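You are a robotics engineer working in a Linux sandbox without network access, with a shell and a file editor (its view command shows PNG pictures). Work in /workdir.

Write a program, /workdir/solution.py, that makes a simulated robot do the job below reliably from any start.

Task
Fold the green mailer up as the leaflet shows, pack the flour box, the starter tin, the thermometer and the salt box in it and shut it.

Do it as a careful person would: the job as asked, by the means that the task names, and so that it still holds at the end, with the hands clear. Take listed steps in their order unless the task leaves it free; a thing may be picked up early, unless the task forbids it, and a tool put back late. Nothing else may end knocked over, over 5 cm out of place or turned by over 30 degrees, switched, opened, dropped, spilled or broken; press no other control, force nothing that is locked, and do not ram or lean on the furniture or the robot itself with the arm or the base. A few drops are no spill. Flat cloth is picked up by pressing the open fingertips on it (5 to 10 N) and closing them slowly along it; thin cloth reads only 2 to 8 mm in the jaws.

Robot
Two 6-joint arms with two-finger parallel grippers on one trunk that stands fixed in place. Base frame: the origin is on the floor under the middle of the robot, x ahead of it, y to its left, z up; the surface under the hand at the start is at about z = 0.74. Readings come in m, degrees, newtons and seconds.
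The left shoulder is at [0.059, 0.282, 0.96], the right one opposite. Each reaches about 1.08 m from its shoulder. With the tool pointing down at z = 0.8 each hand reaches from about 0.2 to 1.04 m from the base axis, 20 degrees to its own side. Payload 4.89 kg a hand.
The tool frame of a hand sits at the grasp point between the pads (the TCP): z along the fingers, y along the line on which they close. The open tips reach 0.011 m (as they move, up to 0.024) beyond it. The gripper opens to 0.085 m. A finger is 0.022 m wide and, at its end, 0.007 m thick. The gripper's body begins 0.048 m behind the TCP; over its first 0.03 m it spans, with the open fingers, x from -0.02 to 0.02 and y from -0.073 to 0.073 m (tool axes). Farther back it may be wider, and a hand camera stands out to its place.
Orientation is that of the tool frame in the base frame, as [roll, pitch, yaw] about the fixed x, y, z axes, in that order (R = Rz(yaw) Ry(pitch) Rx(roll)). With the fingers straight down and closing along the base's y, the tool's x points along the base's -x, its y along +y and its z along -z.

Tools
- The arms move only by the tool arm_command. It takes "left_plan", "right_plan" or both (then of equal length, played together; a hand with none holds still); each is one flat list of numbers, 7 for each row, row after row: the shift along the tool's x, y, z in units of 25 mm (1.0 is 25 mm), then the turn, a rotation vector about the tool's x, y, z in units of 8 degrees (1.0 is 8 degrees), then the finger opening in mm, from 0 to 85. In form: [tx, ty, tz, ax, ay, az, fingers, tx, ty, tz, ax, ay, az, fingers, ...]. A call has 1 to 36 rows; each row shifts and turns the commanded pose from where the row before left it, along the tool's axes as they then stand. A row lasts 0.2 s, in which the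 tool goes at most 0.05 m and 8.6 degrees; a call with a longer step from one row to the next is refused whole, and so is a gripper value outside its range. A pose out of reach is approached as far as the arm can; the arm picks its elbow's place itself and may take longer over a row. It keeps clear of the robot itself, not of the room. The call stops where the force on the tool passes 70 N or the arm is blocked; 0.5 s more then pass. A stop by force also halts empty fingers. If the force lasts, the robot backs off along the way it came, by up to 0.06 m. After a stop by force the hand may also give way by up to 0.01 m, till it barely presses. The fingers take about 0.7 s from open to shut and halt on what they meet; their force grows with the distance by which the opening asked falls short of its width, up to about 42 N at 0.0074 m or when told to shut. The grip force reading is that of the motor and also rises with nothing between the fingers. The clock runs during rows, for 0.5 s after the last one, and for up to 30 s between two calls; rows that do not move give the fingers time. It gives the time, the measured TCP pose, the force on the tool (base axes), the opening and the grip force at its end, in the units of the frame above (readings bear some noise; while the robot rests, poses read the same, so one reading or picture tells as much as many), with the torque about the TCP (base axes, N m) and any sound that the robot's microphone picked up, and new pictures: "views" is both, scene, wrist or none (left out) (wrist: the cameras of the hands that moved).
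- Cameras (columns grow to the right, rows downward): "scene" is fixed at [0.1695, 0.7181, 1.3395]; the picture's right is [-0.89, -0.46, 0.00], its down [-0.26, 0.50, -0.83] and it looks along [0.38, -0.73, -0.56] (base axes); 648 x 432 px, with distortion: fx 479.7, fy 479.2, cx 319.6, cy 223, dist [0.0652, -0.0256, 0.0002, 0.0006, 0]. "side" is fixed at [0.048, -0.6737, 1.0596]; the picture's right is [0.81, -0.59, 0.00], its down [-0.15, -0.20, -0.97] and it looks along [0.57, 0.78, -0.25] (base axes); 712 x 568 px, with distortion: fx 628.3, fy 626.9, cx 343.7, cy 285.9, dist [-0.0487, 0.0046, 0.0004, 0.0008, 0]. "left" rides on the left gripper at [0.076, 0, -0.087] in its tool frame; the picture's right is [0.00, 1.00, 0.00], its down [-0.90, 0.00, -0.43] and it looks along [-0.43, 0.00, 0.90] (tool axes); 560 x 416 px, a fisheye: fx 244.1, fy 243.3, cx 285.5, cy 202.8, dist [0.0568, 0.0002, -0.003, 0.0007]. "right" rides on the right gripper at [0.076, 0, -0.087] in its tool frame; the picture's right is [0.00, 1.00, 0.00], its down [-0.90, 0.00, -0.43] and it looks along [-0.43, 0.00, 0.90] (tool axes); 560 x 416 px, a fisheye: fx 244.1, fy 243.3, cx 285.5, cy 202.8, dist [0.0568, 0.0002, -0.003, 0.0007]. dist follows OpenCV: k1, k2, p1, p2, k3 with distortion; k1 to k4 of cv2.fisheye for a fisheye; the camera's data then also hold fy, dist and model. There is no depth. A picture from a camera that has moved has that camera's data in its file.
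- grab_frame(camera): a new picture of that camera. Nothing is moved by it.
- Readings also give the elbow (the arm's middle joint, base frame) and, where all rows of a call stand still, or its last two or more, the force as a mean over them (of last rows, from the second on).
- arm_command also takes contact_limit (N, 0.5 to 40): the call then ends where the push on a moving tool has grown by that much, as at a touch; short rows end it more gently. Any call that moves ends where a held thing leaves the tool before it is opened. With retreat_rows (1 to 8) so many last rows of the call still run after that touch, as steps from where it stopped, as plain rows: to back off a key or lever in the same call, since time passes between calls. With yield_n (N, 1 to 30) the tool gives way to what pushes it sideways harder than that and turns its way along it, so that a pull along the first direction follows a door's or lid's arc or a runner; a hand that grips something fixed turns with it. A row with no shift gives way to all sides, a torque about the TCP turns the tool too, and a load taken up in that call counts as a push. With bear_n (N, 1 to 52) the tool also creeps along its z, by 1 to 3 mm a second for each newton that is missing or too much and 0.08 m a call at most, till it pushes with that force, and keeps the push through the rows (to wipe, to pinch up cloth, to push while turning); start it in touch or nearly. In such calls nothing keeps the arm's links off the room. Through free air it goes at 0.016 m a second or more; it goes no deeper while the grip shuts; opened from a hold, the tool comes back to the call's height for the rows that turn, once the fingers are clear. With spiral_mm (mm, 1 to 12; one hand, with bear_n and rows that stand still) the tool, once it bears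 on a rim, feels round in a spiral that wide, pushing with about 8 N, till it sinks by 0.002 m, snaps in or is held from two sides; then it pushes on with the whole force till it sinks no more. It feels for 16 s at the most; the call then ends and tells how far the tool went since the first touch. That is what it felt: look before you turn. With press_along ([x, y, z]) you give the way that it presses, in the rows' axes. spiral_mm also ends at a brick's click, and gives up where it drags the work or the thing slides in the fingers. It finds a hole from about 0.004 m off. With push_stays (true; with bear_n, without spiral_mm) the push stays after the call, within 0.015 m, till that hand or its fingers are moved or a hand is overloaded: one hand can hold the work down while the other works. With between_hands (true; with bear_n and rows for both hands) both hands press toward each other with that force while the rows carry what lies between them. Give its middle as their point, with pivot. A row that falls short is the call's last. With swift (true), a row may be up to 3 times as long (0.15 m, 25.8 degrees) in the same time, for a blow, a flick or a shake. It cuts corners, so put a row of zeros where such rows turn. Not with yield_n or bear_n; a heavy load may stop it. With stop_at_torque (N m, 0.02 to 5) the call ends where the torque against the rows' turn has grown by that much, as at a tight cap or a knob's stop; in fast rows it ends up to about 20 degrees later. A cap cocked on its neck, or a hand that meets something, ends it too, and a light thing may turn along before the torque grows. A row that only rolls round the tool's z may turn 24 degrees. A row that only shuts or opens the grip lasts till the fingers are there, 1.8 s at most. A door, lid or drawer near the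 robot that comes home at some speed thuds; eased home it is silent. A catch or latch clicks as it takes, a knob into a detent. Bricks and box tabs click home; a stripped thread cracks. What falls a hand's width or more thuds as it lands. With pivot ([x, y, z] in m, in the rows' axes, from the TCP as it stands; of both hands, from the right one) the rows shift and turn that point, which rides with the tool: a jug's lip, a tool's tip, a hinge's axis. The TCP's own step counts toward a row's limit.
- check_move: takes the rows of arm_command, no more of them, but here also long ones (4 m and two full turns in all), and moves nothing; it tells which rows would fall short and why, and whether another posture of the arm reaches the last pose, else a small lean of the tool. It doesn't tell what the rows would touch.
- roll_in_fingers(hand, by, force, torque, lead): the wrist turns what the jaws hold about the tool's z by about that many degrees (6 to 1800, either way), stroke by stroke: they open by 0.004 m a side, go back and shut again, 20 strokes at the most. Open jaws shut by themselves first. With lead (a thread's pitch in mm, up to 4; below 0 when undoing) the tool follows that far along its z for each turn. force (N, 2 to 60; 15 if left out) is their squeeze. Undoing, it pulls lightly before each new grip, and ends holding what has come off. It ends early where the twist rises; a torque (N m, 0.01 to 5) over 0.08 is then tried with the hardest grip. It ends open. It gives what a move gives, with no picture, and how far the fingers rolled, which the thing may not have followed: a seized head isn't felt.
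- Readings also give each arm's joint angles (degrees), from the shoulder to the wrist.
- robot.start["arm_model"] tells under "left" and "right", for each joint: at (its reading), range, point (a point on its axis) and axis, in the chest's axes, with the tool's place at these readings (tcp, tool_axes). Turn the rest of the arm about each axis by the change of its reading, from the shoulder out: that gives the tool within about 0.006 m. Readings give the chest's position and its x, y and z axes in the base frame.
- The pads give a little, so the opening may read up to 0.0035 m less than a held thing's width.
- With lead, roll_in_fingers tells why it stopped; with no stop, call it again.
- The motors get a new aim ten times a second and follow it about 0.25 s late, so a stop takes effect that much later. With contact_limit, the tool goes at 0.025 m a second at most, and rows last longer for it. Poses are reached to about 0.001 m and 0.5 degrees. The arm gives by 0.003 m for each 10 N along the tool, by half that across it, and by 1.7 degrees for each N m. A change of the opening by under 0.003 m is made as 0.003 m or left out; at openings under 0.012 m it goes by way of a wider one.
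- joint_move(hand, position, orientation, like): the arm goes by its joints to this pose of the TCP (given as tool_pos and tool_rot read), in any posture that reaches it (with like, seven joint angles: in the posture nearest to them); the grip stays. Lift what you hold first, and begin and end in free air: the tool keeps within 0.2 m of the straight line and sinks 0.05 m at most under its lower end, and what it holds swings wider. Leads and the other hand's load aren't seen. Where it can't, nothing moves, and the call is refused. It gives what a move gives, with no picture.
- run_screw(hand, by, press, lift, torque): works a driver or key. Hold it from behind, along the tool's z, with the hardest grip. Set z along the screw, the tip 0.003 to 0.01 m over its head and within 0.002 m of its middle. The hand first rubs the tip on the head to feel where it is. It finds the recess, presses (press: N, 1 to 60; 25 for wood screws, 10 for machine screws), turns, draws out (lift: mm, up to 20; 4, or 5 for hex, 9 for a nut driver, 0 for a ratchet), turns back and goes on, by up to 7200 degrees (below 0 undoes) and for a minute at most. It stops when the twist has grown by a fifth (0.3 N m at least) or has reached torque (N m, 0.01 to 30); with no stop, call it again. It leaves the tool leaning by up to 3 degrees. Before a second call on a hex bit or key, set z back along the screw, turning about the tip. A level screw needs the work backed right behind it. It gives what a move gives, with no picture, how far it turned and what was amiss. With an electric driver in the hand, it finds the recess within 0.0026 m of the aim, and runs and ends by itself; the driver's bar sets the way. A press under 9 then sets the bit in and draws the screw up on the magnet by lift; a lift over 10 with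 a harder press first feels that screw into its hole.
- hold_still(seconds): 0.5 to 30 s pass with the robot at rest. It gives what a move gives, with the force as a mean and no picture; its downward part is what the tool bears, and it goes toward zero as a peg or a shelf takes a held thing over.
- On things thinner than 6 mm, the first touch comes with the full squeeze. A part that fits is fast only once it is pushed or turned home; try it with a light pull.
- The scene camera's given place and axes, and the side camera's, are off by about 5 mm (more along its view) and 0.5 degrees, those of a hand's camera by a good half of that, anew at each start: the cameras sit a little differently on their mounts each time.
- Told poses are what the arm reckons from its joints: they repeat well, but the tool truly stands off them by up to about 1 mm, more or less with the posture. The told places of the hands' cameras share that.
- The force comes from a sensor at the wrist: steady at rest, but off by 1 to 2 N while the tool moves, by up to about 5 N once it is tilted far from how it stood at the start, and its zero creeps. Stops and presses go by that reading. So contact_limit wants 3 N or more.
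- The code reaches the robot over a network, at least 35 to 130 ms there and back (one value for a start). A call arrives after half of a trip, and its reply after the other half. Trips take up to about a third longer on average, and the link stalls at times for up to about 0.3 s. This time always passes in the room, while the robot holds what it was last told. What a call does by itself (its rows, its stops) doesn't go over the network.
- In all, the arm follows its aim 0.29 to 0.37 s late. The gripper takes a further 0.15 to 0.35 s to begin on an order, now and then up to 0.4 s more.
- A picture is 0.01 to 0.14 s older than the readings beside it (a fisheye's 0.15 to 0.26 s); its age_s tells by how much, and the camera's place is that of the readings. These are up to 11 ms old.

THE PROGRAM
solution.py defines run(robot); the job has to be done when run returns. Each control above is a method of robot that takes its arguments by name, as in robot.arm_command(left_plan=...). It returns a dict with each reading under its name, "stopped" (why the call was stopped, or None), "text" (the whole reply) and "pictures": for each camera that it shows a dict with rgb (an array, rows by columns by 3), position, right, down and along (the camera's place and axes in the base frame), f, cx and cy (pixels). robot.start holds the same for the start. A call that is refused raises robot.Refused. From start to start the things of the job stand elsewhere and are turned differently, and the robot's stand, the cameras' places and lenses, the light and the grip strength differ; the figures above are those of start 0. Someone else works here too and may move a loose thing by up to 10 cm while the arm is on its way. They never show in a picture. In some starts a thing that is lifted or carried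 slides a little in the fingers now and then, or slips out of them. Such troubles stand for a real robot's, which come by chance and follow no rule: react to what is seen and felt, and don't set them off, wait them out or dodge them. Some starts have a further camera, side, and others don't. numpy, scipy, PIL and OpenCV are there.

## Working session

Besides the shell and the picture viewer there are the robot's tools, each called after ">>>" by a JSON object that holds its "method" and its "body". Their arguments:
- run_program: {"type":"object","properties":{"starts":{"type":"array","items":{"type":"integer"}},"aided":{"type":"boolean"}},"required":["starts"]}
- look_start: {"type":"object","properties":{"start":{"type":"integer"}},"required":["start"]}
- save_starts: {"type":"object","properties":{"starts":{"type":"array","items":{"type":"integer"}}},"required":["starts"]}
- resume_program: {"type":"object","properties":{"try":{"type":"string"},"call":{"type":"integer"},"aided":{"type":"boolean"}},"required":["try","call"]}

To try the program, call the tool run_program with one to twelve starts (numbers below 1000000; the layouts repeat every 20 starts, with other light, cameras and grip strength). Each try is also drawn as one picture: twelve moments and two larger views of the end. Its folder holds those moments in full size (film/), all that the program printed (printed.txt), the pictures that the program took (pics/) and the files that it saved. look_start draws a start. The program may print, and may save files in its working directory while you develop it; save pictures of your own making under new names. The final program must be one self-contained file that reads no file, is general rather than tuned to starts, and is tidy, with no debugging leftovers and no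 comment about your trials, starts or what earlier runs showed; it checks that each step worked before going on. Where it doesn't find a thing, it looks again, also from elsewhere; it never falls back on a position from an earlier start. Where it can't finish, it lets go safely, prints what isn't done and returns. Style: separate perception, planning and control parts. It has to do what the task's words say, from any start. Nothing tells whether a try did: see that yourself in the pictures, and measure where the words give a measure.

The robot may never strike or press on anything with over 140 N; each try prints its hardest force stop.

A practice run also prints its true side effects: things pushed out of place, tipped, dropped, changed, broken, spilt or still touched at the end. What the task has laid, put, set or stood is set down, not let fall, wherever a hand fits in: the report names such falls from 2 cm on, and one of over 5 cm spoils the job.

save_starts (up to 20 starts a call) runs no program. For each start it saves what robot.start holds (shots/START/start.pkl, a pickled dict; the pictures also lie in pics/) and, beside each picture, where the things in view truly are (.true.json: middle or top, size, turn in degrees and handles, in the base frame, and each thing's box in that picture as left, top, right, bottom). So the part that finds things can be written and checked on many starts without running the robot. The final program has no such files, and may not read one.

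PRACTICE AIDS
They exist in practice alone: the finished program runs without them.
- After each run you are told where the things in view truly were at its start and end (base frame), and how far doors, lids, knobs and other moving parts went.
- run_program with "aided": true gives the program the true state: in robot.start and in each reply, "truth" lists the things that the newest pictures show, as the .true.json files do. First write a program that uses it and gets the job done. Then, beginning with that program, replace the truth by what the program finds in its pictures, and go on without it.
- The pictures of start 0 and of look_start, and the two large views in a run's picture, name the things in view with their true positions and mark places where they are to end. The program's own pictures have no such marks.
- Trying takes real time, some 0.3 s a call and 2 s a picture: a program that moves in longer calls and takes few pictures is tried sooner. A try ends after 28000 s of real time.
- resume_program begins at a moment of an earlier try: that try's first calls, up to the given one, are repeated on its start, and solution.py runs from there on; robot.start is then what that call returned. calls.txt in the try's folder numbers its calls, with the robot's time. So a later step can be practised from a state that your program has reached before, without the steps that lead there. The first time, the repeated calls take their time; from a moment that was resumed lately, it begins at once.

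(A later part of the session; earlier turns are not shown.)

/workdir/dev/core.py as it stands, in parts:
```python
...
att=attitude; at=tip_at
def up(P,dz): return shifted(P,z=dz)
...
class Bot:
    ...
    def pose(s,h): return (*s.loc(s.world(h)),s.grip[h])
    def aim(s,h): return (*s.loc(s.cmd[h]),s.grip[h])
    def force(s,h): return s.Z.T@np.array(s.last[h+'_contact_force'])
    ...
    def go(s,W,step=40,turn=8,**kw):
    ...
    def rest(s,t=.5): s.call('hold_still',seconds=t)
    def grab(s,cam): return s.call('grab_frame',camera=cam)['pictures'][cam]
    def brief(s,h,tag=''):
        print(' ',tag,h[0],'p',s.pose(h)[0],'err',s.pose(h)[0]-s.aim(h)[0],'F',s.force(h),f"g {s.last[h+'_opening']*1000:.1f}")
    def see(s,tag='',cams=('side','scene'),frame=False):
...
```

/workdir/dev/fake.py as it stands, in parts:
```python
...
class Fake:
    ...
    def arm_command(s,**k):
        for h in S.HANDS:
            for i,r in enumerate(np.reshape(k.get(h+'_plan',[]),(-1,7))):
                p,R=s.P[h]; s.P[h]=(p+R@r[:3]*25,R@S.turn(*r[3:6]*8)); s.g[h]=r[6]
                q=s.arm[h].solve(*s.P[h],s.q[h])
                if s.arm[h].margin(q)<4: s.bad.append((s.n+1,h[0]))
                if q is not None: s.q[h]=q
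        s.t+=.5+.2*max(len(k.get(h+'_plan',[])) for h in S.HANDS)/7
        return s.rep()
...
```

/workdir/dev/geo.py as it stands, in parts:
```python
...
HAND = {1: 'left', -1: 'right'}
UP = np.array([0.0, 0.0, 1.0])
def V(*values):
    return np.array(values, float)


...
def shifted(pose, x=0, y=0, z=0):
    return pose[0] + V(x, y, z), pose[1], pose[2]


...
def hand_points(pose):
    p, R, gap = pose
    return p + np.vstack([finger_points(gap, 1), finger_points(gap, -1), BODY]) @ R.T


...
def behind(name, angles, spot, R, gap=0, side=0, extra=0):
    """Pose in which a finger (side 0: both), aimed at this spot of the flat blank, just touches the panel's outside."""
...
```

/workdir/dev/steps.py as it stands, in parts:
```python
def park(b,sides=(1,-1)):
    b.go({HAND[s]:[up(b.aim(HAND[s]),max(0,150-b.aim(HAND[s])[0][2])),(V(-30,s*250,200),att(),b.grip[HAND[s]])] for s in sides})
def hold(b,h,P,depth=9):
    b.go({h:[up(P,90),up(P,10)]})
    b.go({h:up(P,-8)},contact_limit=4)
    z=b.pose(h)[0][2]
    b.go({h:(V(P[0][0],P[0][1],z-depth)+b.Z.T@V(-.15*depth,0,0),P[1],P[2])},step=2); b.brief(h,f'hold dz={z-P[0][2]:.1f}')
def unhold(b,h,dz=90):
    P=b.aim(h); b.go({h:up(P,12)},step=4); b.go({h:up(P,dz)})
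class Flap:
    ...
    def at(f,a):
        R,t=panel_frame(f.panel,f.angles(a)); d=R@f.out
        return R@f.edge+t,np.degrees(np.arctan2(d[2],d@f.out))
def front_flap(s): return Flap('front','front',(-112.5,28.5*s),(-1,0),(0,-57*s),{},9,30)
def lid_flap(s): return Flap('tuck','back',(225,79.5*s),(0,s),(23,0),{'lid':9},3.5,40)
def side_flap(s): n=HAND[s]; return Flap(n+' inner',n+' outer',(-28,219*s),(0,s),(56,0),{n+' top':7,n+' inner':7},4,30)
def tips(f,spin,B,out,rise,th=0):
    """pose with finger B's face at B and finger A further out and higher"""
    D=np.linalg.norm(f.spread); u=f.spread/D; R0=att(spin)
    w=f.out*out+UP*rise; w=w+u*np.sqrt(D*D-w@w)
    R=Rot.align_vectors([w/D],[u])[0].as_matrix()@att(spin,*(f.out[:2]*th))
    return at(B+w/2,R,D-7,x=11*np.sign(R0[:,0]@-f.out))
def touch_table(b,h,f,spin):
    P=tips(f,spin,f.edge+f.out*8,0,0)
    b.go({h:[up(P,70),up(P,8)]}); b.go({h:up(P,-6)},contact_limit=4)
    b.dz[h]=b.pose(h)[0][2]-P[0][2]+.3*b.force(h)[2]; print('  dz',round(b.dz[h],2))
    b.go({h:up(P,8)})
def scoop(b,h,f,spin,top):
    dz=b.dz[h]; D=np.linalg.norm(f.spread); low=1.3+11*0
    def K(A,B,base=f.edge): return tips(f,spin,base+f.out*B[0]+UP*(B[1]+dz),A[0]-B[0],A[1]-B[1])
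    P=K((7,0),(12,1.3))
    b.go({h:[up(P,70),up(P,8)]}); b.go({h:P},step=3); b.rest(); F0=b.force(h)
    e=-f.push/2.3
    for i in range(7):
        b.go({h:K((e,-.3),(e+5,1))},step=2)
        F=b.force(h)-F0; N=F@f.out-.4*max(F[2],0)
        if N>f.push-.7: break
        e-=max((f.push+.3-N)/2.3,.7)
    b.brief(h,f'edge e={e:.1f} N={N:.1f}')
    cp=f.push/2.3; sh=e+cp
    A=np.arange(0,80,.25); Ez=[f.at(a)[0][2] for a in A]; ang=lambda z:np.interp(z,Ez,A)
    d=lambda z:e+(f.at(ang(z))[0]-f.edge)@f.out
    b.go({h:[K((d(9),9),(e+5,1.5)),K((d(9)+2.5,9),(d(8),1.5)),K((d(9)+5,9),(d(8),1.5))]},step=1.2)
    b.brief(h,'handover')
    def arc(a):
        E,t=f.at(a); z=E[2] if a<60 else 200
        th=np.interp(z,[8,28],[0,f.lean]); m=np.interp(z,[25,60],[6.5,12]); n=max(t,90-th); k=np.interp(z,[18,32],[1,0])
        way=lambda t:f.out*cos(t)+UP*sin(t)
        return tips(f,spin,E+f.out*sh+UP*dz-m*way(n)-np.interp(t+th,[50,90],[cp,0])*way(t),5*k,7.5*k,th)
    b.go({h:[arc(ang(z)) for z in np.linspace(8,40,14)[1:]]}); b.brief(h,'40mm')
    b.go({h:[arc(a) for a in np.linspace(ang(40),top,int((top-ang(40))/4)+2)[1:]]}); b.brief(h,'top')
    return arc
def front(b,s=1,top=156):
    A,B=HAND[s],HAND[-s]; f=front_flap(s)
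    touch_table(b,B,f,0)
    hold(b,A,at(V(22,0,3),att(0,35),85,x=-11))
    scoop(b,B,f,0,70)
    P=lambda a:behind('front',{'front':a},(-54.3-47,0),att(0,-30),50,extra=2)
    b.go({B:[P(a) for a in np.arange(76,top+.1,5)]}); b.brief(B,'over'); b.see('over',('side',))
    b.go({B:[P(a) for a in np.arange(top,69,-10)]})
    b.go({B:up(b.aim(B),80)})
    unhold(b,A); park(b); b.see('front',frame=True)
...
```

>>> {"method": "run_program", "body": {"starts": [8], "aided": true}}

```text
start 8: the program ran to its end; ended at 37 s after 23 calls; force stops 0; side effects: starter kit is still touched; picture: runs/017_start8/film.png
truly, at the start (base frame, m): green mailer middle [0.596, 0.07, 0.741], turned -94.0 degrees; flour box middle [0.644, 0.379, 0.748], turned 33.0 degrees; green mailer inside top [0.6, 0.069, 0.743], turned -94.0 degrees; starter tin middle [0.761, 0.351, 0.749], turned -107.0 degrees; thermometer middle [0.61, -0.239, 0.748], turned -54.0 degrees; salt box middle [0.779, -0.243, 0.748], turned -149.0 degrees; green mailer left inner wall middle [0.609, 0.256, 0.741], turned to 0.0 degrees (shut 90.0, open 0.0); post cap middle [0.517, 0.504, 0.746], turned -90.0 degrees; warmer lid middle [0.787, 0.53, 0.755], turned -90.0 degrees; green mailer left wall top middle [0.607, 0.224, 0.741], turned to 0.0 degrees (shut 90.0, open 0.0); top frame middle [0.642, 0.585, 0.744], turned -90.0 degrees; post cap middle [0.517, 0.556, 0.746], turned -90.0 degrees; green mailer left outer wall middle [0.605, 0.192, 0.741], turned to -0.0 degrees (shut 90.0, open 0.0); green mailer right inner wall middle [0.583, -0.116, 0.741], turned to 0.0 degrees (shut 90.0, open 0.0); green mailer left back ear middle [0.685, 0.177, 0.741], turned to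 0.0 degrees (shut 90.0, open 0.0); green mailer right wall top middle [0.585, -0.085, 0.741], turned to 0.0 degrees (shut 90.0, open 0.0)
truly, at the end (base frame, m): green mailer middle [0.603, 0.07, 0.741], turned -94.0 degrees; flour box middle [0.644, 0.379, 0.748], turned 33.0 degrees; green mailer inside top [0.607, 0.069, 0.743], turned -94.0 degrees; starter tin middle [0.761, 0.351, 0.749], turned -107.0 degrees; thermometer middle [0.61, -0.239, 0.748], turned -54.0 degrees; salt box middle [0.779, -0.243, 0.748], turned -149.0 degrees; green mailer back wall middle [0.686, 0.063, 0.742], turned to 0.1 degrees (shut 90.0, open 0.0); green mailer front wall middle [0.542, 0.074, 0.77], turned to 77.4 degrees (shut 90.0, open 0.0); green mailer right outer wall middle [0.593, -0.053, 0.742], turned to 0.0 degrees (shut 90.0, open 0.0); green mailer left outer wall middle [0.612, 0.192, 0.742], turned to 0.1 degrees (shut 90.0, open 0.0); green mailer right back ear middle [0.675, -0.05, 0.742], turned to 0.1 degrees (shut 90.0, open 0.0); green mailer left back ear middle [0.693, 0.177, 0.742], turned to 0.0 degrees (shut 90.0, open 0.0); green mailer right front ear middle [0.53, -0.038, 0.768], turned to -9.9 degrees (shut 90.0, open 0.0); green mailer left front ear middle [0.547, 0.187, 0.768], turned to -9.9 degrees (shut 90.0, open 0.0); green mailer lid middle [0.767, 0.057, 0.742], turned to -0.1 degrees (shut 90.0, open 0.0); green mailer right wall top middle [0.591, -0.085, 0.742], turned to -0.0 degrees (shut 90.0, open 0.0)
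truly, parts that move: green mailer left inner wall turns from 90 (shut) to 0 (open) degrees: 0 at the start, 0 to 0 on the way, 0 at the end; green mailer left wall top turns from 90 (shut) to 0 (open) degrees: 0 at the start, 0 to 0 on the way, 0 at the end; green mailer left outer wall turns from 90 (shut) to 0 (open) degrees: -0 at the start, -0 to 0.2 on the way, 0.1 at the end; green mailer right inner wall turns from 90 (shut) to 0 (open) degrees: 0 at the start, 0 to 0 on the way, 0 at the end; green mailer left back ear turns from 90 (shut) to 0 (open) degrees: 0 at the start, 0 to 0 on the way, 0 at the end; green mailer right wall top turns from 90 (shut) to 0 (open) degrees: 0 at the start, 0 to 0 on the way, -0 at the end; green mailer front wall turns from 90 (shut) to 0 (open) degrees: 0 at the start, 0 to 146.6 on the way, 77.4 at the end; green mailer right front ear turns from 90 (shut) to 0 (open) degrees: -0 at the start, -27.2 to -0 on the way, -9.9 at the end
[2] t0 start:  | d [596.2  69.6] -4.1 z 0.741 tilt 0
  dz 0.09
  hold dz=-0.5 l p [19.4 -0.3 17.6] err [ 1.2 -0.2  8.4] F [-2.3 -0.3 22.5] g 85.6
  edge e=-5.6 N=8.6 r p [-123.    -2.    22.1] err [-2.7 -0.6  0.4] F [-8.4 -0.1  1.2] g 50.4
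  handover r p [-122.4    3.6   26. ] err [-2.6 -0.5 -0.4] F [-7.7  1.5 -0.8] g 50.4
  40mm r p [-111.6    0.1   43.7] err [-0.9  0.1 -0.5] F [-3.7  0.8  0. ] g 50.0
  top r p [-91.8  -0.5  57.8] err [-1.8 -0.5  0.4] F [-4.6 -0.3  1.2] g 50.8
  over r p [-24.4  -0.5  44. ] err [-2.1 -0.5  4.4] F [-5.6 -1.6 11.7] g 50.8
[18] t32 over: F=147 B=0 L=-0 lfe=-27 rfe=-27 | d [5.6 0.6] -0.7 z 0.741 tilt 0
[19] left-the-tool at row 5
[21] NOTE ['right hand out of reach, approached as far as the arm can: row 2 (row 2: the arm would meet the other arm; short by 0.01 m and 0.0 degrees)']
FAIL reach
[23] t37 fail: F=77 B=0 L=-0 lfe=-10 rfe=-10 | d [6.4 0.6] -0.4 z 0.741 tilt 0
```

```bash
cd /workdir; python3 - <<'E'
s=open('dev/steps.py').read()
a=s.index("def front(b")
s=s[:a].replace("{},9,30)","{},8,30)").replace("(-28,219*s)","(-28,217.5*s)")+'''def back_off(P,d): return (P[0]-P[1][:,2]*d,P[1],P[2])
def side_hold(b,s,x,y,gap,lean=25,lx=0): hold(b,HAND[s],at(V(x,y*s,3),att(-90*s,0,s*lean),gap,x=11))
def front1(b,s=1,top=85):
    A,B=HAND[s],HAND[-s]; f=front_flap(s)
    touch_table(b,B,f,0)
    side_hold(b,s,15,5,52)
    arc=scoop(b,B,f,0,top)
    b.go({B:[arc(a) for a in np.arange(top,39,-10)]}); P=b.aim(B); b.go({B:[shifted(P,-15,0,10),shifted(P,-30,-s*40,90),(V(-60,-s*250,200),att(),P[2])]})
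    unhold(b,A); park(b); b.see('front1',frame=True)
def lid(b,s=1,top=95):
    B,A=HAND[s],HAND[-s]; f=lid_flap(s)
    touch_table(b,B,f,-90*s)
    side_hold(b,-s,-10,40,52)
    arc=scoop(b,B,f,-90*s,top); b.see('up',('side',))
    b.go({B:[arc(a) for a in np.arange(top,44,-8)]}); P=b.aim(B); b.go({B:[shifted(P,0,40*s,20),shifted(P,-60,120*s,60)]})
    unhold(b,A); park(b); b.see('lid',frame=True)
def back(b,s=1,a0=50,top=152):
    B,A=HAND[s],HAND[-s]
    side_hold(b,-s,0,185,80,30)
    def P(a,r):
        name='back' if r<58 else 'lid' if r<163 else 'tuck'
        return behind(name,{'back':a,'lid':np.interp(r,[58,200],[0,9])*min(max(a-a0,0)/30,1)},(54.3+r,30*s),att(-90*s,np.interp(a,[70,100,150],[0,20,0]),15*s),0,extra=2*(r<100))
    W=[P(a,np.interp(a,[85,118],[200,48])) for a in np.arange(a0-12,top+.1,3)]
    Q=shifted(W[0],15,0,0)
    b.go({B:[shifted(Q,0,130*s,30),shifted(Q,0,90*s,0),Q]}); b.see('ready',('side',))
    b.go({B:W[:27]}); b.brief(B,'118'); b.see('118',('side',))
    b.go({B:W[27:]}); b.rest(2); b.brief(B,'over'); b.see('over',('side',))
    b.go({B:[behind('back',{'back':a},(54.3+48,30*s),att(-90*s,np.interp(a,[70,100,150],[40,30,0]),15*s),0) for a in np.arange(top,74,-7)]})
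    P=b.aim(B); b.go({B:[shifted(P,30,0,20),shifted(P,30,220*s,60),(V(-30,s*250,200),att(),0)]})
    b.see('back')
def front2(b,s=1,a0=42,top=156):
    B=HAND[s]
    P=lambda a:behind('front',{'front':a},(-54.3-47,30*s),att(0,-25,10*s),0,extra=2)
    Q=shifted(P(a0-8),-10)
    b.go({B:[up(Q,100),Q]})
    b.go({B:[P(a) for a in np.arange(a0-8,top+.1,5)]}); b.rest(2); b.brief(B,'over'); b.see('over',('side',))
    b.go({B:[P(a) for a in np.arange(top,69,-10)]}); b.go({B:shifted(b.aim(B),-20,20*s,90)}); b.see('front2')
def ears(b,s=1,top=142,wall=80):
    B=HAND[s]
    for w,k in (('back',1),('front',-1)):
        n=f'{B} {w} ear'
        P=lambda e:behind(n,{w:wall,n:e},(k*78,s*np.interp(e,[50,100],[133,128])),att(-90*s,np.interp(e,[40,100],[0,-15]) if k>0 else 0,s*(40 if k>0 else 15)),0)
        Q=P(-35)
        b.go({B:[shifted(Q,0,60*s,110),shifted(Q,0,30*s,30),Q]})
        b.go({B:[P(e) for e in np.arange(-35,top+.1,8)]+[P(top)]}); b.rest(1); b.brief(B,n); b.see('over',('side',))
        b.go({B:[P(e) for e in np.arange(top,59,-12)]}); b.go({B:back_off(shifted(b.aim(B),0,10*s),100)}); b.see(n)
def side1(b,s=1,top=92):
    B=HAND[s]; f=side_flap(s)
    arc=scoop(b,B,f,-90*s,top); b.see('up',('side',))
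    b.go({B:[arc(a) for a in np.arange(top,39,-8)]}); P=b.aim(B); b.go({B:shifted(P,0,30*s,30)}); b.see('side1')
def side2(b,s=1,a0=48):
    B=HAND[s]; R=att(); n=B+' inner'
    def P(h1,h2,h3,r,gap=42): return behind(n,{B+' outer':h1,B+' top':h2,n:h3},(0,s*(158.7+r)),R,gap,side=-s)
    Q=P(a0-12,0,0,46)
    b.go({B:[shifted(Q,0,15*s,40),Q]})
    b.go({B:[P(a,np.interp(a,[a0,90],[0,7]),np.interp(a,[a0,90],[0,7]),46) for a in np.arange(a0-12,90.1,6)]+[P(91,a,12,np.interp(a,[20,78],[46,36])) for a in np.arange(14,79,8)]})
    b.brief(B,'flat'); b.see('flat')
    def G(gap,z,off=1): return at(V(0,s*(95.5+off-gap/2),z),R,gap)
    b.go({B:[G(42,58),G(42,28)]},step=5); b.brief(B,'45'); b.see('45')
    W=[]
    for g,z in ((34,23),(26,20),(18,18)): W+=[G(g,z)]*3
    b.go({B:W}); b.brief(B,'18'); b.see('18')
    P=G(10.5,18,0); b.go({B:[P]*2+[(P[0],P[1],0)]*5}); b.brief(B,'shut'); b.see('shut')
    b.go({B:[(P[0],P[1],35)]*4}); b.go({B:(P[0]+V(0,0,110),P[1],35)}); b.see('side2')
'''
open('dev/steps.py','w').write(s)
E
cat > dev/m.py <<'E'
def main(b):
    b.see('start',frame=True)
    front1(b); lid(b); back(b); front2(b); ears(b); unhold(b,'right'); park(b); b.see('end',frame=True)
E
./mk; python3 dev/fake.py 8 | tail -1
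```

```text
8 t=148 []
```

>>> {"method": "run_program", "body": {"starts": [8], "aided": true}}

```text
start 8: the program ran to its end; ended at 99 s after 58 calls; force stops 1, the hardest at 70 N; side effects: starter kit right inner is still touched; picture: runs/018_start8/film.png
truly, at the start (base frame, m): green mailer middle [0.596, 0.07, 0.741], turned -94.0 degrees; flour box middle [0.644, 0.379, 0.748], turned 33.0 degrees; green mailer inside top [0.6, 0.069, 0.743], turned -94.0 degrees; starter tin middle [0.761, 0.351, 0.749], turned -107.0 degrees; thermometer middle [0.61, -0.239, 0.748], turned -54.0 degrees; salt box middle [0.779, -0.243, 0.748], turned -149.0 degrees; green mailer left inner wall middle [0.609, 0.256, 0.741], turned to 0.0 degrees (shut 90.0, open 0.0); post cap middle [0.517, 0.504, 0.746], turned -90.0 degrees; warmer lid middle [0.787, 0.53, 0.755], turned -90.0 degrees; green mailer left wall top middle [0.607, 0.224, 0.741], turned to 0.0 degrees (shut 90.0, open 0.0); top frame middle [0.642, 0.585, 0.744], turned -90.0 degrees; post cap middle [0.517, 0.556, 0.746], turned -90.0 degrees; green mailer left outer wall middle [0.605, 0.192, 0.741], turned to -0.0 degrees (shut 90.0, open 0.0); green mailer right inner wall middle [0.583, -0.116, 0.741], turned to 0.0 degrees (shut 90.0, open 0.0); green mailer left back ear middle [0.685, 0.177, 0.741], turned to 0.0 degrees (shut 90.0, open 0.0); green mailer right wall top middle [0.585, -0.085, 0.741], turned to 0.0 degrees (shut 90.0, open 0.0)
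truly, at the end (base frame, m): green mailer middle [0.607, 0.07, 0.742], turned -94.0 degrees; flour box middle [0.644, 0.379, 0.748], turned 33.0 degrees; green mailer inside top [0.611, 0.069, 0.743], turned -94.0 degrees; starter tin middle [0.761, 0.351, 0.749], turned -107.0 degrees; thermometer middle [0.61, -0.239, 0.748], turned -54.0 degrees; salt box middle [0.779, -0.243, 0.748], turned -149.0 degrees; green mailer right inner wall middle [0.594, -0.117, 0.741], turned to 0.2 degrees (shut 90.0, open 0.0); green mailer right wall top middle [0.596, -0.085, 0.742], turned to -0.2 degrees (shut 90.0, open 0.0); green mailer right outer wall middle [0.598, -0.053, 0.742], turned to 0.0 degrees (shut 90.0, open 0.0); green mailer right front ear middle [0.518, -0.038, 0.746], turned to 0.0 degrees (shut 90.0, open 0.0); green mailer right back ear middle [0.68, -0.05, 0.742], turned to 0.1 degrees (shut 90.0, open 0.0); mailer leaflet middle [0.998, 0.128, 0.873], turned -82.0 degrees; green mailer left lid wing middle [0.779, 0.16, 0.742], turned to 0.0 degrees (shut 90.0, open 0.0); green mailer right lid wing middle [0.764, -0.045, 0.742], turned to 0.0 degrees (shut 90.0, open 0.0); green mailer tuck flap middle [0.849, 0.052, 0.742], turned to 0.0 degrees (shut 90.0, open 0.0); green mailer front wall middle [0.525, 0.076, 0.746], turned to 8.9 degrees (shut 90.0, open 0.0)
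truly, parts that move: green mailer left inner wall turns from 90 (shut) to 0 (open) degrees: 0 at the start, 0 to 0 on the way, -0 at the end; green mailer left wall top turns from 90 (shut) to 0 (open) degrees: 0 at the start, 0 to 0 on the way, -0 at the end; green mailer left outer wall turns from 90 (shut) to 0 (open) degrees: -0 at the start, -0 to 0.6 on the way, 0.2 at the end; green mailer right inner wall turns from 90 (shut) to 0 (open) degrees: 0 at the start, 0 to 0.2 on the way, 0.2 at the end; green mailer left back ear turns from 90 (shut) to 0 (open) degrees: 0 at the start, 0 to 0.3 on the way, 0.3 at the end; green mailer right wall top turns from 90 (shut) to 0 (open) degrees: 0 at the start, -0.2 to 0 on the way, -0.2 at the end; green mailer front wall turns from 90 (shut) to 0 (open) degrees: 0 at the start, 0 to 8.9 on the way, 8.9 at the end; green mailer right front ear turns from 90 (shut) to 0 (open) degrees: -0 at the start, -0 to -0 on the way, 0 at the end
[2] t0 start:  | d [596.2  69.6] -4.1 z 0.741 tilt 0
  dz 0.12
  hold dz=-0.3 l p [14.1  3.2 25.4] err [ 0.4 -0.6  8.1] F [-1.1 -1.9 20.7] g 53.6
  edge e=-9.4 N=7.7 r p [-119.9   -1.6   22.3] err [-3.4 -0.2  0.6] F [-9.  -0.1  3.8] g 50.4
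  handover r p [-119.     3.8   25.7] err [-3.  -0.3 -0.7] F [-6.4  0.7 -0.9] g 50.0
  40mm r p [-107.    -0.6   44.2] err [-0.3 -0.6 -0.2] F [ 0.2 -0.6  1.5] g 50.4
  top r p [-74.6  -1.1  60.9] err [-0.5 -1.1  0.5] F [ 0.2 -0.4  1.6] g 50.4
[24] left-the-tool at row 3
[29] t45 front1:  | d [11.1  1.2] 0.1 z 0.742 tilt 0
  dz 0.39
  hold dz=0.0 r p [ -9.8 -39.1  25.6] err [ 1.5 -0.1  8. ] F [ 0.2 -2.1 18.7] g 52.4
  edge e=-3.6 N=3.0 l p [240.   90.   25.5] err [-0.   1.   0.4] F [0.6 2.8 1.3] g 16.0
  handover l p [225.4  88.4  29.4] err [0.2 0.2 1.1] F [-0.6  0.9  2. ] g 15.6
  40mm l p [232.   94.3  45.2] err [ 0.  -0.1 -0.1] F [0.3 1.3 2.2] g 16.0
  top l p [ 34.9  92.  171.6] err [-0.  -0.4 -0.3] F [0.5 1.6 2.4] g 16.0
[45] t78 up: F=9 B=0 | d [ 0.7 -0.4] -0.1 z 0.741 tilt 0
[52] t88 lid:  | d [-0.3 -0.4] -0.2 z 0.741 tilt 0
  hold dz=-0.6 r p [  -0.3 -181.5   18.3] err [1.  0.8 7.8] F [-1.   1.9 21.5] g 82.0
[56] STOPPED stopped in row 14 (left hand): the force on the tool passed its limit at 70 N (the readings are from after the stop); the commanded pose is now the me
FAIL stop
[58] t99 fail: F=9 | d [-0.1 -0. ] 0.1 z 0.742 tilt 0
```

```bash
cd /workdir; cat > dev/m.py <<'E'
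def main(b):
    b.see('start',frame=True); f=front_flap(1); B='right'; b.dz[B]=.2
    for tag,P,depth in (('inline v',at(V(20,0,3),att(0,0),85),9),('inline v deep',at(V(20,0,3),att(0,0),85),14),('inline 20',at(V(10,0,3),att(0,20),85,x=-11),9),('side 25',at(V(15,5,3),att(-90,0,25),52,x=11),9),('side 0',at(V(5,5,3),att(-90,0,0),85),9)):
        print(tag); hold(b,'left',P,depth)
        K=lambda e:tips(f,0,f.edge+f.out*(e+5)+UP*1.3,-5,-1.1)
        b.go({B:[up(K(7),40),up(K(7),8)]}); b.go({B:K(7)},step=3); b.rest(); F0=b.force(B); x0=b.pose(B)[0][0]+7; h0=b.pose('left')[0]
        for e in (-2,-4,-6,-8):
            b.go({B:K(e)},step=3); o=[]
            for t in (.5,2):
                b.rest(t); o.append(f"x {b.pose(B)[0][0]-x0:.1f} F {(b.force(B)-F0)[[0,2]]} hx {(b.pose('left')[0]-h0)[0]:.1f} hF {b.force('left')[[0,2]]}")
            print('   ',e,' | '.join(o))
        b.go({B:[K(5),up(K(7),40)]}); unhold(b,'left'); b.see('',frame=True)
E
./mk
```

```text
(no output)
```

>>> {"method": "run_program", "body": {"starts": [13], "aided": true}}

```text
start 13: the program ran to its end; ended at 10 s after 8 calls; force stops 0; side effects: starter kit is still touched; picture: runs/019_start13/film.png
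truly, at the start (base frame, m): green mailer middle [0.477, 0.023, 0.741], turned -91.0 degrees; flour box middle [0.673, 0.245, 0.748], turned -170.0 degrees; green mailer inside top [0.481, 0.022, 0.743], turned -91.0 degrees; starter tin middle [0.379, 0.282, 0.749], turned 147.0 degrees; thermometer middle [0.525, -0.288, 0.748], turned 8.0 degrees; salt box middle [0.377, -0.371, 0.748], turned 166.0 degrees; green mailer right inner wall middle [0.474, -0.164, 0.741], turned to 0.0 degrees (shut 90.0, open 0.0); green mailer right wall top middle [0.474, -0.132, 0.741], turned to 0.0 degrees (shut 90.0, open 0.0); letter o block middle [0.522, -0.465, 0.753], turned -170.0 degrees; green mailer right back ear middle [0.557, -0.092, 0.741], turned to 0.0 degrees (shut 90.0, open 0.0); green mailer right outer wall middle [0.475, -0.1, 0.741], turned to -0.0 degrees (shut 90.0, open 0.0); green mailer right lid wing middle [0.64, -0.083, 0.741], turned to 0.0 degrees (shut 90.0, open 0.0); letter h block middle [0.452, -0.475, 0.753], turned -87.0 degrees; warmer lid middle [0.637, 0.48, 0.755], turned -90.0 degrees; green mailer left lid wing middle [0.643, 0.123, 0.741], turned to 0.0 degrees (shut 90.0, open 0.0); green mailer right front ear middle [0.393, -0.09, 0.741], turned to -0.0 degrees (shut 90.0, open 0.0)
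truly, at the end (base frame, m): green mailer middle [0.477, 0.022, 0.741], turned -91.0 degrees; flour box middle [0.673, 0.245, 0.748], turned -170.0 degrees; green mailer inside top [0.481, 0.022, 0.743], turned -91.0 degrees; starter tin middle [0.379, 0.282, 0.749], turned 147.0 degrees; thermometer middle [0.525, -0.288, 0.748], turned 8.0 degrees; salt box middle [0.377, -0.371, 0.748], turned 166.0 degrees; green mailer back wall middle [0.56, 0.021, 0.741], turned to 0.0 degrees (shut 90.0, open 0.0); green mailer front wall middle [0.394, 0.024, 0.741], turned to 0.0 degrees (shut 90.0, open 0.0); green mailer left outer wall middle [0.479, 0.145, 0.741], turned to 0.0 degrees (shut 90.0, open 0.0); green mailer right outer wall middle [0.475, -0.1, 0.741], turned to 0.0 degrees (shut 90.0, open 0.0); green mailer left back ear middle [0.56, 0.135, 0.741], turned to 0.0 degrees (shut 90.0, open 0.0); green mailer right back ear middle [0.557, -0.092, 0.741], turned to 0.0 degrees (shut 90.0, open 0.0); green mailer right front ear middle [0.393, -0.09, 0.742], turned to 0.0 degrees (shut 90.0, open 0.0); green mailer left front ear middle [0.397, 0.137, 0.741], turned to 0.0 degrees (shut 90.0, open 0.0); green mailer lid middle [0.641, 0.02, 0.742], turned to -0.0 degrees (shut 90.0, open 0.0); green mailer left wall top middle [0.479, 0.177, 0.742], turned to -0.0 degrees (shut 90.0, open 0.0)
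truly, parts that move: green mailer right inner wall turns from 90 (shut) to 0 (open) degrees: 0 at the start, 0 to 0 on the way, 0 at the end; green mailer right wall top turns from 90 (shut) to 0 (open) degrees: 0 at the start, 0 to 0 on the way, 0 at the end; green mailer right back ear turns from 90 (shut) to 0 (open) degrees: 0 at the start, 0 to 0 on the way, 0 at the end; green mailer right outer wall turns from 90 (shut) to 0 (open) degrees: -0 at the start, -0 to -0 on the way, 0 at the end; green mailer right lid wing turns from 90 (shut) to 0 (open) degrees: 0 at the start, 0 to 0 on the way, 0 at the end; green mailer left lid wing turns from 90 (shut) to 0 (open) degrees: 0 at the start, 0 to 0 on the way, 0 at the end; green mailer right front ear turns from 90 (shut) to 0 (open) degrees: -0 at the start, -0 to -0 on the way, 0 at the end; green mailer back wall turns from 90 (shut) to 0 (open) degrees: -0 at the start, -0 to -0 on the way, 0 at the end
[2] t0 start:  | d [476.9  23. ] -1.1 z 0.741 tilt 0
inline v
  hold dz=-0.8 l p [20.  -0.3 13.1] err [ 1.4 -0.3  8.5] F [-0.8  2.8 21.5] g 85.7
[6] NOTE ['right hand out of reach, approached as far as the arm can: row 11 (row 11: the arm would meet the other arm; short by 0.008 m and 0.0 degrees)']
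FAIL reach
[8] t10 fail: F=0 B=0 L=-0 | d [-0.1 -0.6] 0.2 z 0.741 tilt 0
```

```bash
cd /workdir; sed -i "s/at(V(20,0,3),att(0,0),85)/at(V(150,0,3),att(0,0),85)/g; s/at(V(5,5,3),att(-90,0,0),85)/at(V(165,0,3),att(-90,0,0),85)/" dev/m.py; ./mk
```

```text
(no output)
```

>>> {"method": "run_program", "body": {"starts": [13], "aided": true}}

```text
start 13: the program ran to its end; ended at 164 s after 118 calls; force stops 0; side effects: none; picture: runs/020_start13/film.png
truly, at the start (base frame, m): green mailer middle [0.477, 0.023, 0.741], turned -91.0 degrees; flour box middle [0.673, 0.245, 0.748], turned -170.0 degrees; green mailer inside top [0.481, 0.022, 0.743], turned -91.0 degrees; starter tin middle [0.379, 0.282, 0.749], turned 147.0 degrees; thermometer middle [0.525, -0.288, 0.748], turned 8.0 degrees; salt box middle [0.377, -0.371, 0.748], turned 166.0 degrees; green mailer right inner wall middle [0.474, -0.164, 0.741], turned to 0.0 degrees (shut 90.0, open 0.0); green mailer right wall top middle [0.474, -0.132, 0.741], turned to 0.0 degrees (shut 90.0, open 0.0); letter o block middle [0.522, -0.465, 0.753], turned -170.0 degrees; green mailer right back ear middle [0.557, -0.092, 0.741], turned to 0.0 degrees (shut 90.0, open 0.0); green mailer right outer wall middle [0.475, -0.1, 0.741], turned to -0.0 degrees (shut 90.0, open 0.0); green mailer right lid wing middle [0.64, -0.083, 0.741], turned to 0.0 degrees (shut 90.0, open 0.0); letter h block middle [0.452, -0.475, 0.753], turned -87.0 degrees; warmer lid middle [0.637, 0.48, 0.755], turned -90.0 degrees; green mailer left lid wing middle [0.643, 0.123, 0.741], turned to 0.0 degrees (shut 90.0, open 0.0); green mailer right front ear middle [0.393, -0.09, 0.741], turned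 to -0.0 degrees (shut 90.0, open 0.0)
truly, at the end (base frame, m): green mailer middle [0.482, 0.021, 0.742], turned -89.0 degrees; flour box middle [0.673, 0.245, 0.748], turned -170.0 degrees; green mailer inside top [0.486, 0.021, 0.743], turned -89.0 degrees; starter tin middle [0.379, 0.282, 0.749], turned 147.0 degrees; thermometer middle [0.525, -0.288, 0.748], turned 8.0 degrees; salt box middle [0.377, -0.371, 0.748], turned 166.0 degrees; green mailer front wall middle [0.399, 0.021, 0.742], turned to -0.0 degrees (shut 90.0, open 0.0); green mailer lid middle [0.646, 0.023, 0.742], turned to 0.0 degrees (shut 90.0, open 0.0); green mailer back wall middle [0.565, 0.022, 0.742], turned to -0.0 degrees (shut 90.0, open 0.0); green mailer tuck flap middle [0.724, 0.024, 0.742], turned to 0.1 degrees (shut 90.0, open 0.0); green mailer right lid wing middle [0.647, -0.08, 0.742], turned to 0.2 degrees (shut 90.0, open 0.0); green mailer right front ear middle [0.401, -0.093, 0.742], turned to 0.1 degrees (shut 90.0, open 0.0); green mailer left lid wing middle [0.646, 0.126, 0.742], turned to 0.3 degrees (shut 90.0, open 0.0); green mailer left front ear middle [0.399, 0.134, 0.742], turned to 0.0 degrees (shut 90.0, open 0.0); green mailer right back ear middle [0.564, -0.091, 0.742], turned to 0.1 degrees (shut 90.0, open 0.0); green mailer left back ear middle [0.562, 0.136, 0.742], turned to 0.3 degrees (shut 90.0, open 0.0)
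truly, parts that move: green mailer right inner wall turns from 90 (shut) to 0 (open) degrees: 0 at the start, 0 to 0 on the way, 0 at the end; green mailer right wall top turns from 90 (shut) to 0 (open) degrees: 0 at the start, 0 to 0 on the way, -0 at the end; green mailer right back ear turns from 90 (shut) to 0 (open) degrees: 0 at the start, 0 to 0.1 on the way, 0.1 at the end; green mailer right outer wall turns from 90 (shut) to 0 (open) degrees: -0 at the start, -0 to 0.2 on the way, 0.1 at the end; green mailer right lid wing turns from 90 (shut) to 0 (open) degrees: 0 at the start, 0 to 0.2 on the way, 0.2 at the end; green mailer left lid wing turns from 90 (shut) to 0 (open) degrees: 0 at the start, 0 to 0.3 on the way, 0.3 at the end; green mailer right front ear turns from 90 (shut) to 0 (open) degrees: -0 at the start, -0 to 0.1 on the way, 0.1 at the end; green mailer lid turns from 90 (shut) to 0 (open) degrees: -0 at the start, -0.1 to 0.1 on the way, 0 at the end
0.8 18.7]
    -4 x 1.4 F [-7.7  0.6] hx 0.0 hF [-0.3 18.6] | x 1.5 F [-7.7  0.5] hx 0.1 hF [-0.7 18.5]
    -6 x 2.8 F [-10.4   0.7] hx 0.7 hF [ 1.9 18.2] | x 2.8 F [-10.3   0.6] hx 0.7 hF [ 2.  18.3]
    -8 x 4.0 F [-13.3   1.4] hx 1.6 hF [ 4.7 17.5] | x 4.1 F [-13.3   1.5] hx 1.6 hF [ 4.7 17.2]
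[25] t35 : F=-0 B=-0 L=0 | d [-0.9 -0. ] 0.0 z 0.742 tilt 0
inline v deep
  hold dz=-0.9 l p [149.7   0.5  12.8] err [ 1.8  0.5 13.3] F [-7.   6.6 30.9] g 85.7
    -2 x 1.4 F [-3.2 -0.3] hx 0.1 hF [-7.  30.7] | x 1.4 F [-3.5  0.1] hx 0.1 hF [-6.6 30.6]
    -4 x 1.9 F [-6.6  0.2] hx 0.4 hF [-5.3 30.1] | x 2.0 F [-6.6  0. ] hx 0.5 hF [-5.5 30.2]
    -6 x 3.1 F [-9.3  1.2] hx 1.1 hF [-3.1 29.4] | x 3.1 F [-9.4  0.7] hx 1.1 hF [-3.1 29.6]
    -8 x 3.9 F [-13.3   2.2] hx 1.7 hF [ 0.5 28.9] | x 4.0 F [-12.9   2.4] hx 1.8 hF [ 0.5 28.9]
[48] t66 : F=-0 B=-0 L=0 | d [ 1. -1.] 0.0 z 0.742 tilt 0
inline 20
  hold dz=-0.8 l p [ 4.  -0.4 15.9] err [ 1.8 -0.4  8.2] F [ 0.1 -0.6 20.8] g 85.7
    -2 x 0.7 F [-6.4  0. ] hx 0.1 hF [ 0.2 20.4] | x 0.7 F [-5.3 -0.3] hx 0.1 hF [ 0.2 20.6]
    -4 x 1.3 F [-9.6  0.8] hx 0.3 hF [ 2.5 20.5] | x 1.4 F [-9.4  0.7] hx 0.4 hF [ 2.7 20.4]
    -6 x 1.9 F [-13.8   1.9] hx 0.4 hF [ 3.7 19.8] | x 1.9 F [-13.1   1.9] hx 0.6 hF [ 4.3 19.8]
    -8 x 3.6 F [-14.8   2.4] hx 1.5 hF [ 5.2 19.5] | x 3.6 F [-14.9   2.4] hx 1.6 hF [ 5.2 19.5]
[71] t98 : F=0 B=0 | d [0.2 0. ] 0.9 z 0.741 tilt 0
side 25
  hold dz=-0.8 l p [14.6  3.7 25. ] err [ 0.9 -0.1  8.2] F [-0.3  0.6 20.1] g 53.6
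    -2 x 1.4 F [-2.9  0.9] hx 0.0 hF [-0.8 20.5] | x 1.4 F [-2.6  0.4] hx 0.0 hF [-0.9 20.6]
    -4 x 1.7 F [-6.8  1.5] hx 0.0 hF [-0.7 20.4] | x 1.8 F [-6.8  1.6] hx 0.0 hF [-0.3 20.4]
    -6 x 3.3 F [-9.2  2.4] hx 0.3 hF [ 0.4 19.6] | x 3.4 F [-8.8  2.2] hx 0.4 hF [ 0.9 19.3]
    -8 x 5.1 F [-9.2  2.7] hx 0.6 hF [ 0.8 19.7] | x 5.2 F [-9.3  2.7] hx 0.6 hF [ 1.5 19.7]
[91] left-the-tool at row 3
[95] t133 : F=0 B=0 L=-0 | d [ 2.6 -0.2] 0.3 z 0.742 tilt 0
side 0
  hold dz=-0.8 l p [165.1  -0.6  13.1] err [ 1.4 -0.6  8.5] F [-2.4  1.4 19.5] g 85.7
    -2 x 1.0 F [-3.1  0.2] hx 0.0 hF [-2.1 19. ] | x 1.0 F [-3.2  0. ] hx 0.0 hF [-1.7 19.3]
    -4 x 1.7 F [-6.7  0.6] hx 0.4 hF [ 1.5 18.2] | x 1.7 F [-6.5  0.4] hx 0.3 hF [ 1.8 18.4]
    -6 x 3.1 F [-9.8  1.6] hx 0.5 hF [ 2.1 17.6] | x 3.1 F [-10.    1.8] hx 0.5 hF [ 2.3 17.4]
    -8 x 4.4 F [-10.2   2.3] hx 0.8 hF [ 3.  17.3] | x 4.4 F [-10.1   2.3] hx 0.8 hF [ 3.2 17.4]
[118] t164 : F=-0 B=-0 L=0 | d [ 2.2 -0.5] 0.7 z 0.742 tilt 0
```

```bash
cd /workdir; head -n 22 runs/020*/printed.txt
```

```text
[2] t0 start:  | d [476.9  23. ] -1.1 z 0.741 tilt 0
inline v
  hold dz=-0.9 l p [150.1  -0.4  13.1] err [ 1.4 -0.4  8.6] F [-1.4 -1.1 18.7] g 85.7
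    -2 x 1.2 F [-4.4 -0.2] hx 0.0 hF [-0.6 18.8] | x 1.2 F [-4.6  0. ] hx 0.0 hF [-0.8 18.7]
    -4 x 1.4 F [-7.7  0.6] hx 0.0 hF [-0.3 18.6] | x 1.5 F [-7.7  0.5] hx 0.1 hF [-0.7 18.5]
    -6 x 2.8 F [-10.4   0.7] hx 0.7 hF [ 1.9 18.2] | x 2.8 F [-10.3   0.6] hx 0.7 hF [ 2.  18.3]
    -8 x 4.0 F [-13.3   1.4] hx 1.6 hF [ 4.7 17.5] | x 4.1 F [-13.3   1.5] hx 1.6 hF [ 4.7 17.2]
[25] t35 : F=-0 B=-0 L=0 | d [-0.9 -0. ] 0.0 z 0.742 tilt 0
inline v deep
  hold dz=-0.9 l p [149.7   0.5  12.8] err [ 1.8  0.5 13.3] F [-7.   6.6 30.9] g 85.7
    -2 x 1.4 F [-3.2 -0.3] hx 0.1 hF [-7.  30.7] | x 1.4 F [-3.5  0.1] hx 0.1 hF [-6.6 30.6]
    -4 x 1.9 F [-6.6  0.2] hx 0.4 hF [-5.3 30.1] | x 2.0 F [-6.6  0. ] hx 0.5 hF [-5.5 30.2]
    -6 x 3.1 F [-9.3  1.2] hx 1.1 hF [-3.1 29.4] | x 3.1 F [-9.4  0.7] hx 1.1 hF [-3.1 29.6]
    -8 x 3.9 F [-13.3   2.2] hx 1.7 hF [ 0.5 28.9] | x 4.0 F [-12.9   2.4] hx 1.8 hF [ 0.5 28.9]
[48] t66 : F=-0 B=-0 L=0 | d [ 1. -1.] 0.0 z 0.742 tilt 0
inline 20
  hold dz=-0.8 l p [ 4.  -0.4 15.9] err [ 1.8 -0.4  8.2] F [ 0.1 -0.6 20.8] g 85.7
    -2 x 0.7 F [-6.4  0. ] hx 0.1 hF [ 0.2 20.4] | x 0.7 F [-5.3 -0.3] hx 0.1 hF [ 0.2 20.6]
    -4 x 1.3 F [-9.6  0.8] hx 0.3 hF [ 2.5 20.5] | x 1.4 F [-9.4  0.7] hx 0.4 hF [ 2.7 20.4]
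    -6 x 1.9 F [-13.8   1.9] hx 0.4 hF [ 3.7 19.8] | x 1.9 F [-13.1   1.9] hx 0.6 hF [ 4.3 19.8]
    -8 x 3.6 F [-14.8   2.4] hx 1.5 hF [ 5.2 19.5] | x 3.6 F [-14.9   2.4] hx 1.6 hF [ 5.2 19.5]
[71] t98 : F=0 B=0 | d [0.2 0. ] 0.9 z 0.741 tilt 0
```

```bash
cd /workdir
python3 - <<'E'
s=open('dev/steps.py').read()
s=s.replace("def hold(b,h,P,depth=9)","def hold(b,h,P,depth=13.5)").replace("{},8,30)","{},6.5,30)")
s=s.replace("N=F@f.out-.4*max(F[2],0)","N=F@f.out")
s=s.replace("    side_hold(b,-s,-10,40,52)\n","    hold(b,A,at(V(-10,-35*s,3),att(0,-15),85,x=11))\n")
s=s.replace('''    b.go({h:[K((d(9),9),(e+5,1.5)),K((d(9)+2.5,9),(d(8),1.5)),K((d(9)+5,9),(d(8),1.5))]},step=1.2)
''','''    W=[K((d(9),9),(e+5,1.5)),K((d(9)+2.5,9),(d(8),1.5)),K((d(9)+5,9),(d(8),1.5))]
    if DEBUG:
        for w in W: b.go({h:w},step=1.2); b.rest(); print('   F',b.force(h)-F0); b.grab(h); b.see('ho',('scene',))
    else: b.go({h:W},step=1.5)
''')
a=s.index("    def P(a,r):\n        name='back'"); b=s.index("    b.go({B:W[:27]})")
s=s[:a]+'''    def P(a,r):
        name='back' if r<58 else 'lid' if r<163 else 'tuck'
        return behind(name,{'back':a,'lid':np.interp(r,[58,200],[0,9])*min(max(a-a0,0)/30,1)},(54.3+r,45*s),att(0,np.interp(a,[40,100,150],[10,20,0]),15*s),0,extra=2*(r<100))
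    W=[P(a,np.interp(a,[85,118],[203,48])) for a in np.arange(a0-12,top+.1,3)]
    Q=shifted(W[0],15,0,0)
    b.go({B:[shifted(Q,0,130*s,30),shifted(Q,0,90*s,0),Q]}); b.see('ready',('side',))
'''+s[b:]
s=s.replace("(54.3+48,30*s),att(-90*s,np.interp(a,[70,100,150],[40,30,0]),15*s)","(54.3+48,45*s),att(0,np.interp(a,[70,100,150],[45,30,0]),15*s)")
s="DEBUG=0\n"+s
open('dev/steps.py','w').write(s)
s=open('dev/fake.py').read()
s=s.replace("                if q is not None","                z=S.hand_points((*s.P[h],r[6]))[:,2].min()-740\n                if z<-3 and not (-17<z<-9) and 'contact_limit' not in k and len(k[h+'_plan'])>60: s.bad.append((s.n+1,h[0]+'z'))\n                if q is not None")
open('dev/fake.py','w').write(s)
E
cat > dev/m.py <<'E'
def main(b):
    global DEBUG
    b.see('start',frame=True)
    front1(b); DEBUG=1; lid(b)
E
./mk; python3 dev/fake.py 8 | tail -1
```

```text
8 t=78 [(20, 'rz'), (45, 'lz'), (57, 'lz')]
```

>>> {"method": "run_program", "body": {"starts": [8], "aided": true}}

```text
start 8: the program ran to its end; ended at 87 s after 57 calls; force stops 0; side effects: none; picture: runs/021_start8/film.png
truly, at the start (base frame, m): green mailer middle [0.596, 0.07, 0.741], turned -94.0 degrees; flour box middle [0.644, 0.379, 0.748], turned 33.0 degrees; green mailer inside top [0.6, 0.069, 0.743], turned -94.0 degrees; starter tin middle [0.761, 0.351, 0.749], turned -107.0 degrees; thermometer middle [0.61, -0.239, 0.748], turned -54.0 degrees; salt box middle [0.779, -0.243, 0.748], turned -149.0 degrees; green mailer left inner wall middle [0.609, 0.256, 0.741], turned to 0.0 degrees (shut 90.0, open 0.0); post cap middle [0.517, 0.504, 0.746], turned -90.0 degrees; warmer lid middle [0.787, 0.53, 0.755], turned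 -90.0 degrees; green mailer left wall top middle [0.607, 0.224, 0.741], turned to 0.0 degrees (shut 90.0, open 0.0); top frame middle [0.642, 0.585, 0.744], turned -90.0 degrees; post cap middle [0.517, 0.556, 0.746], turned -90.0 degrees; green mailer left outer wall middle [0.605, 0.192, 0.741], turned to -0.0 degrees (shut 90.0, open 0.0); green mailer right inner wall middle [0.583, -0.116, 0.741], turned to 0.0 degrees (shut 90.0, open 0.0); green mailer left back ear middle [0.685, 0.177, 0.741], turned to 0.0 degrees (shut 90.0, open 0.0); green mailer right wall top middle [0.585, -0.085, 0.741], turned to 0.0 degrees (shut 90.0, open 0.0)
truly, at the end (base frame, m): green mailer middle [0.598, 0.069, 0.741], turned -96.0 degrees; flour box middle [0.644, 0.379, 0.748], turned 33.0 degrees; green mailer inside top [0.602, 0.068, 0.743], turned -96.0 degrees; starter tin middle [0.761, 0.351, 0.749], turned -107.0 degrees; thermometer middle [0.61, -0.239, 0.748], turned -54.0 degrees; salt box middle [0.779, -0.243, 0.748], turned -149.0 degrees; green mailer right inner wall middle [0.579, -0.117, 0.742], turned to -0.0 degrees (shut 90.0, open 0.0); green mailer left inner wall middle [0.616, 0.255, 0.742], turned to -0.0 degrees (shut 90.0, open 0.0); green mailer right wall top middle [0.583, -0.085, 0.742], turned to -0.0 degrees (shut 90.0, open 0.0); green mailer left wall top middle [0.613, 0.223, 0.742], turned to -0.0 degrees (shut 90.0, open 0.0); green mailer right outer wall middle [0.586, -0.053, 0.742], turned to 0.2 degrees (shut 90.0, open 0.0); green mailer left outer wall middle [0.61, 0.191, 0.742], turned to 0.0 degrees (shut 90.0, open 0.0); green mailer left front ear middle [0.528, 0.19, 0.742], turned to 0.0 degrees (shut 90.0, open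 0.0); green mailer right front ear middle [0.505, -0.036, 0.742], turned to 0.0 degrees (shut 90.0, open 0.0); green mailer right back ear middle [0.66, -0.052, 0.76], turned to 0.0 degrees (shut 90.0, open 0.0); green mailer right lid wing middle [0.721, -0.047, 0.818], turned to -0.0 degrees (shut 90.0, open 0.0)
truly, parts that move: green mailer left inner wall turns from 90 (shut) to 0 (open) degrees: 0 at the start, 0 to 0 on the way, -0 at the end; green mailer left wall top turns from 90 (shut) to 0 (open) degrees: 0 at the start, 0 to 0 on the way, -0 at the end; green mailer left outer wall turns from 90 (shut) to 0 (open) degrees: -0 at the start, -0 to 0.1 on the way, 0 at the end; green mailer right inner wall turns from 90 (shut) to 0 (open) degrees: 0 at the start, 0 to 0 on the way, -0 at the end; green mailer left back ear turns from 90 (shut) to 0 (open) degrees: 0 at the start, 0 to 0.2 on the way, 0.1 at the end; green mailer right wall top turns from 90 (shut) to 0 (open) degrees: 0 at the start, 0 to 0 on the way, -0 at the end; green mailer front wall turns from 90 (shut) to 0 (open) degrees: 0 at the start, 0 to 0.1 on the way, 0.1 at the end; green mailer right front ear turns from 90 (shut) to 0 (open) degrees: -0 at the start, -0 to -0 on the way, 0 at the end
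[2] t0 start:  | d [596.2  69.6] -4.1 z 0.741 tilt 0
  dz 0.31
  hold dz=-0.3 l p [14.5  3.7 25.3] err [ 1.5  0.  12.5] F [-2.  -0.  29.3] g 54.0
  edge e=-4.2 N=7.3 r p [-124.2   -1.7   22.3] err [-2.5 -0.3  0.4] F [-7.   0.3  3. ] g 50.4
  handover r p [-123.8    3.6   25.7] err [-2.6 -0.5 -0.9] F [-6.5 -0.4  0.7] g 50.0
  40mm r p [-111.3   -0.1   44.7] err [ 0.1 -0.1 -0. ] F [-0.3 -0.6  1.4] g 50.4
  top r p [-79.1  -0.2  60.5] err [-0.6 -0.2 -0.1] F [ 0.4 -0.5  1.6] g 50.4
[19] left-the-tool at row 3
[24] t40 front1:  | d [1.5 0.5] -0.7 z 0.742 tilt 0
  dz 0.37
  hold dz=-0.7 r p [ -2.4 -34.6  15.8] err [ 2.   0.5 13.1] F [ 1.4 -2.8 27.5] g 85.6
  edge e=-2.7 N=3.2 l p [240.   90.8  26. ] err [0.  0.9 0.9] F [0.9 2.8 1.2] g 16.0
   F [ 0.8  4.2 -1.1]
[39] t62 ho: F=0 B=2 L=2 | d [ 0.4 -0.1] -0.2 z 0.741 tilt 0
   F [ 1.   5.2 -1. ]
[43] t64 ho: F=0 B=1 L=1 | d [ 0.4 -0.1] -0.2 z 0.741 tilt 0
   F [ 1.3  6.2 -1. ]
[47] t67 ho: F=0 B=1 L=1 | d [ 0.4 -0.3] -0.2 z 0.741 tilt 0
  handover l p [225.8  90.9  28.7] err [0.5 1.8 0.4] F [ 1.5  5.8 -0.7] g 15.2
  40mm l p [232.1  95.3  45.3] err [0.2 0.1 0. ] F [1.3 3.7 1.2] g 15.6
  top l p [ 34.9  93.1 172.2] err [-0.1 -0.1  0.3] F [1.7 2.4 2.6] g 15.6
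[50] t75 up: F=0 B=99 L=9 lw=3 | d [ 1.6 -1. ] -1.1 z 0.741 tilt 0
[57] t87 lid:  | d [ 0.4 -1. ] -1.0 z 0.741 tilt 0
```

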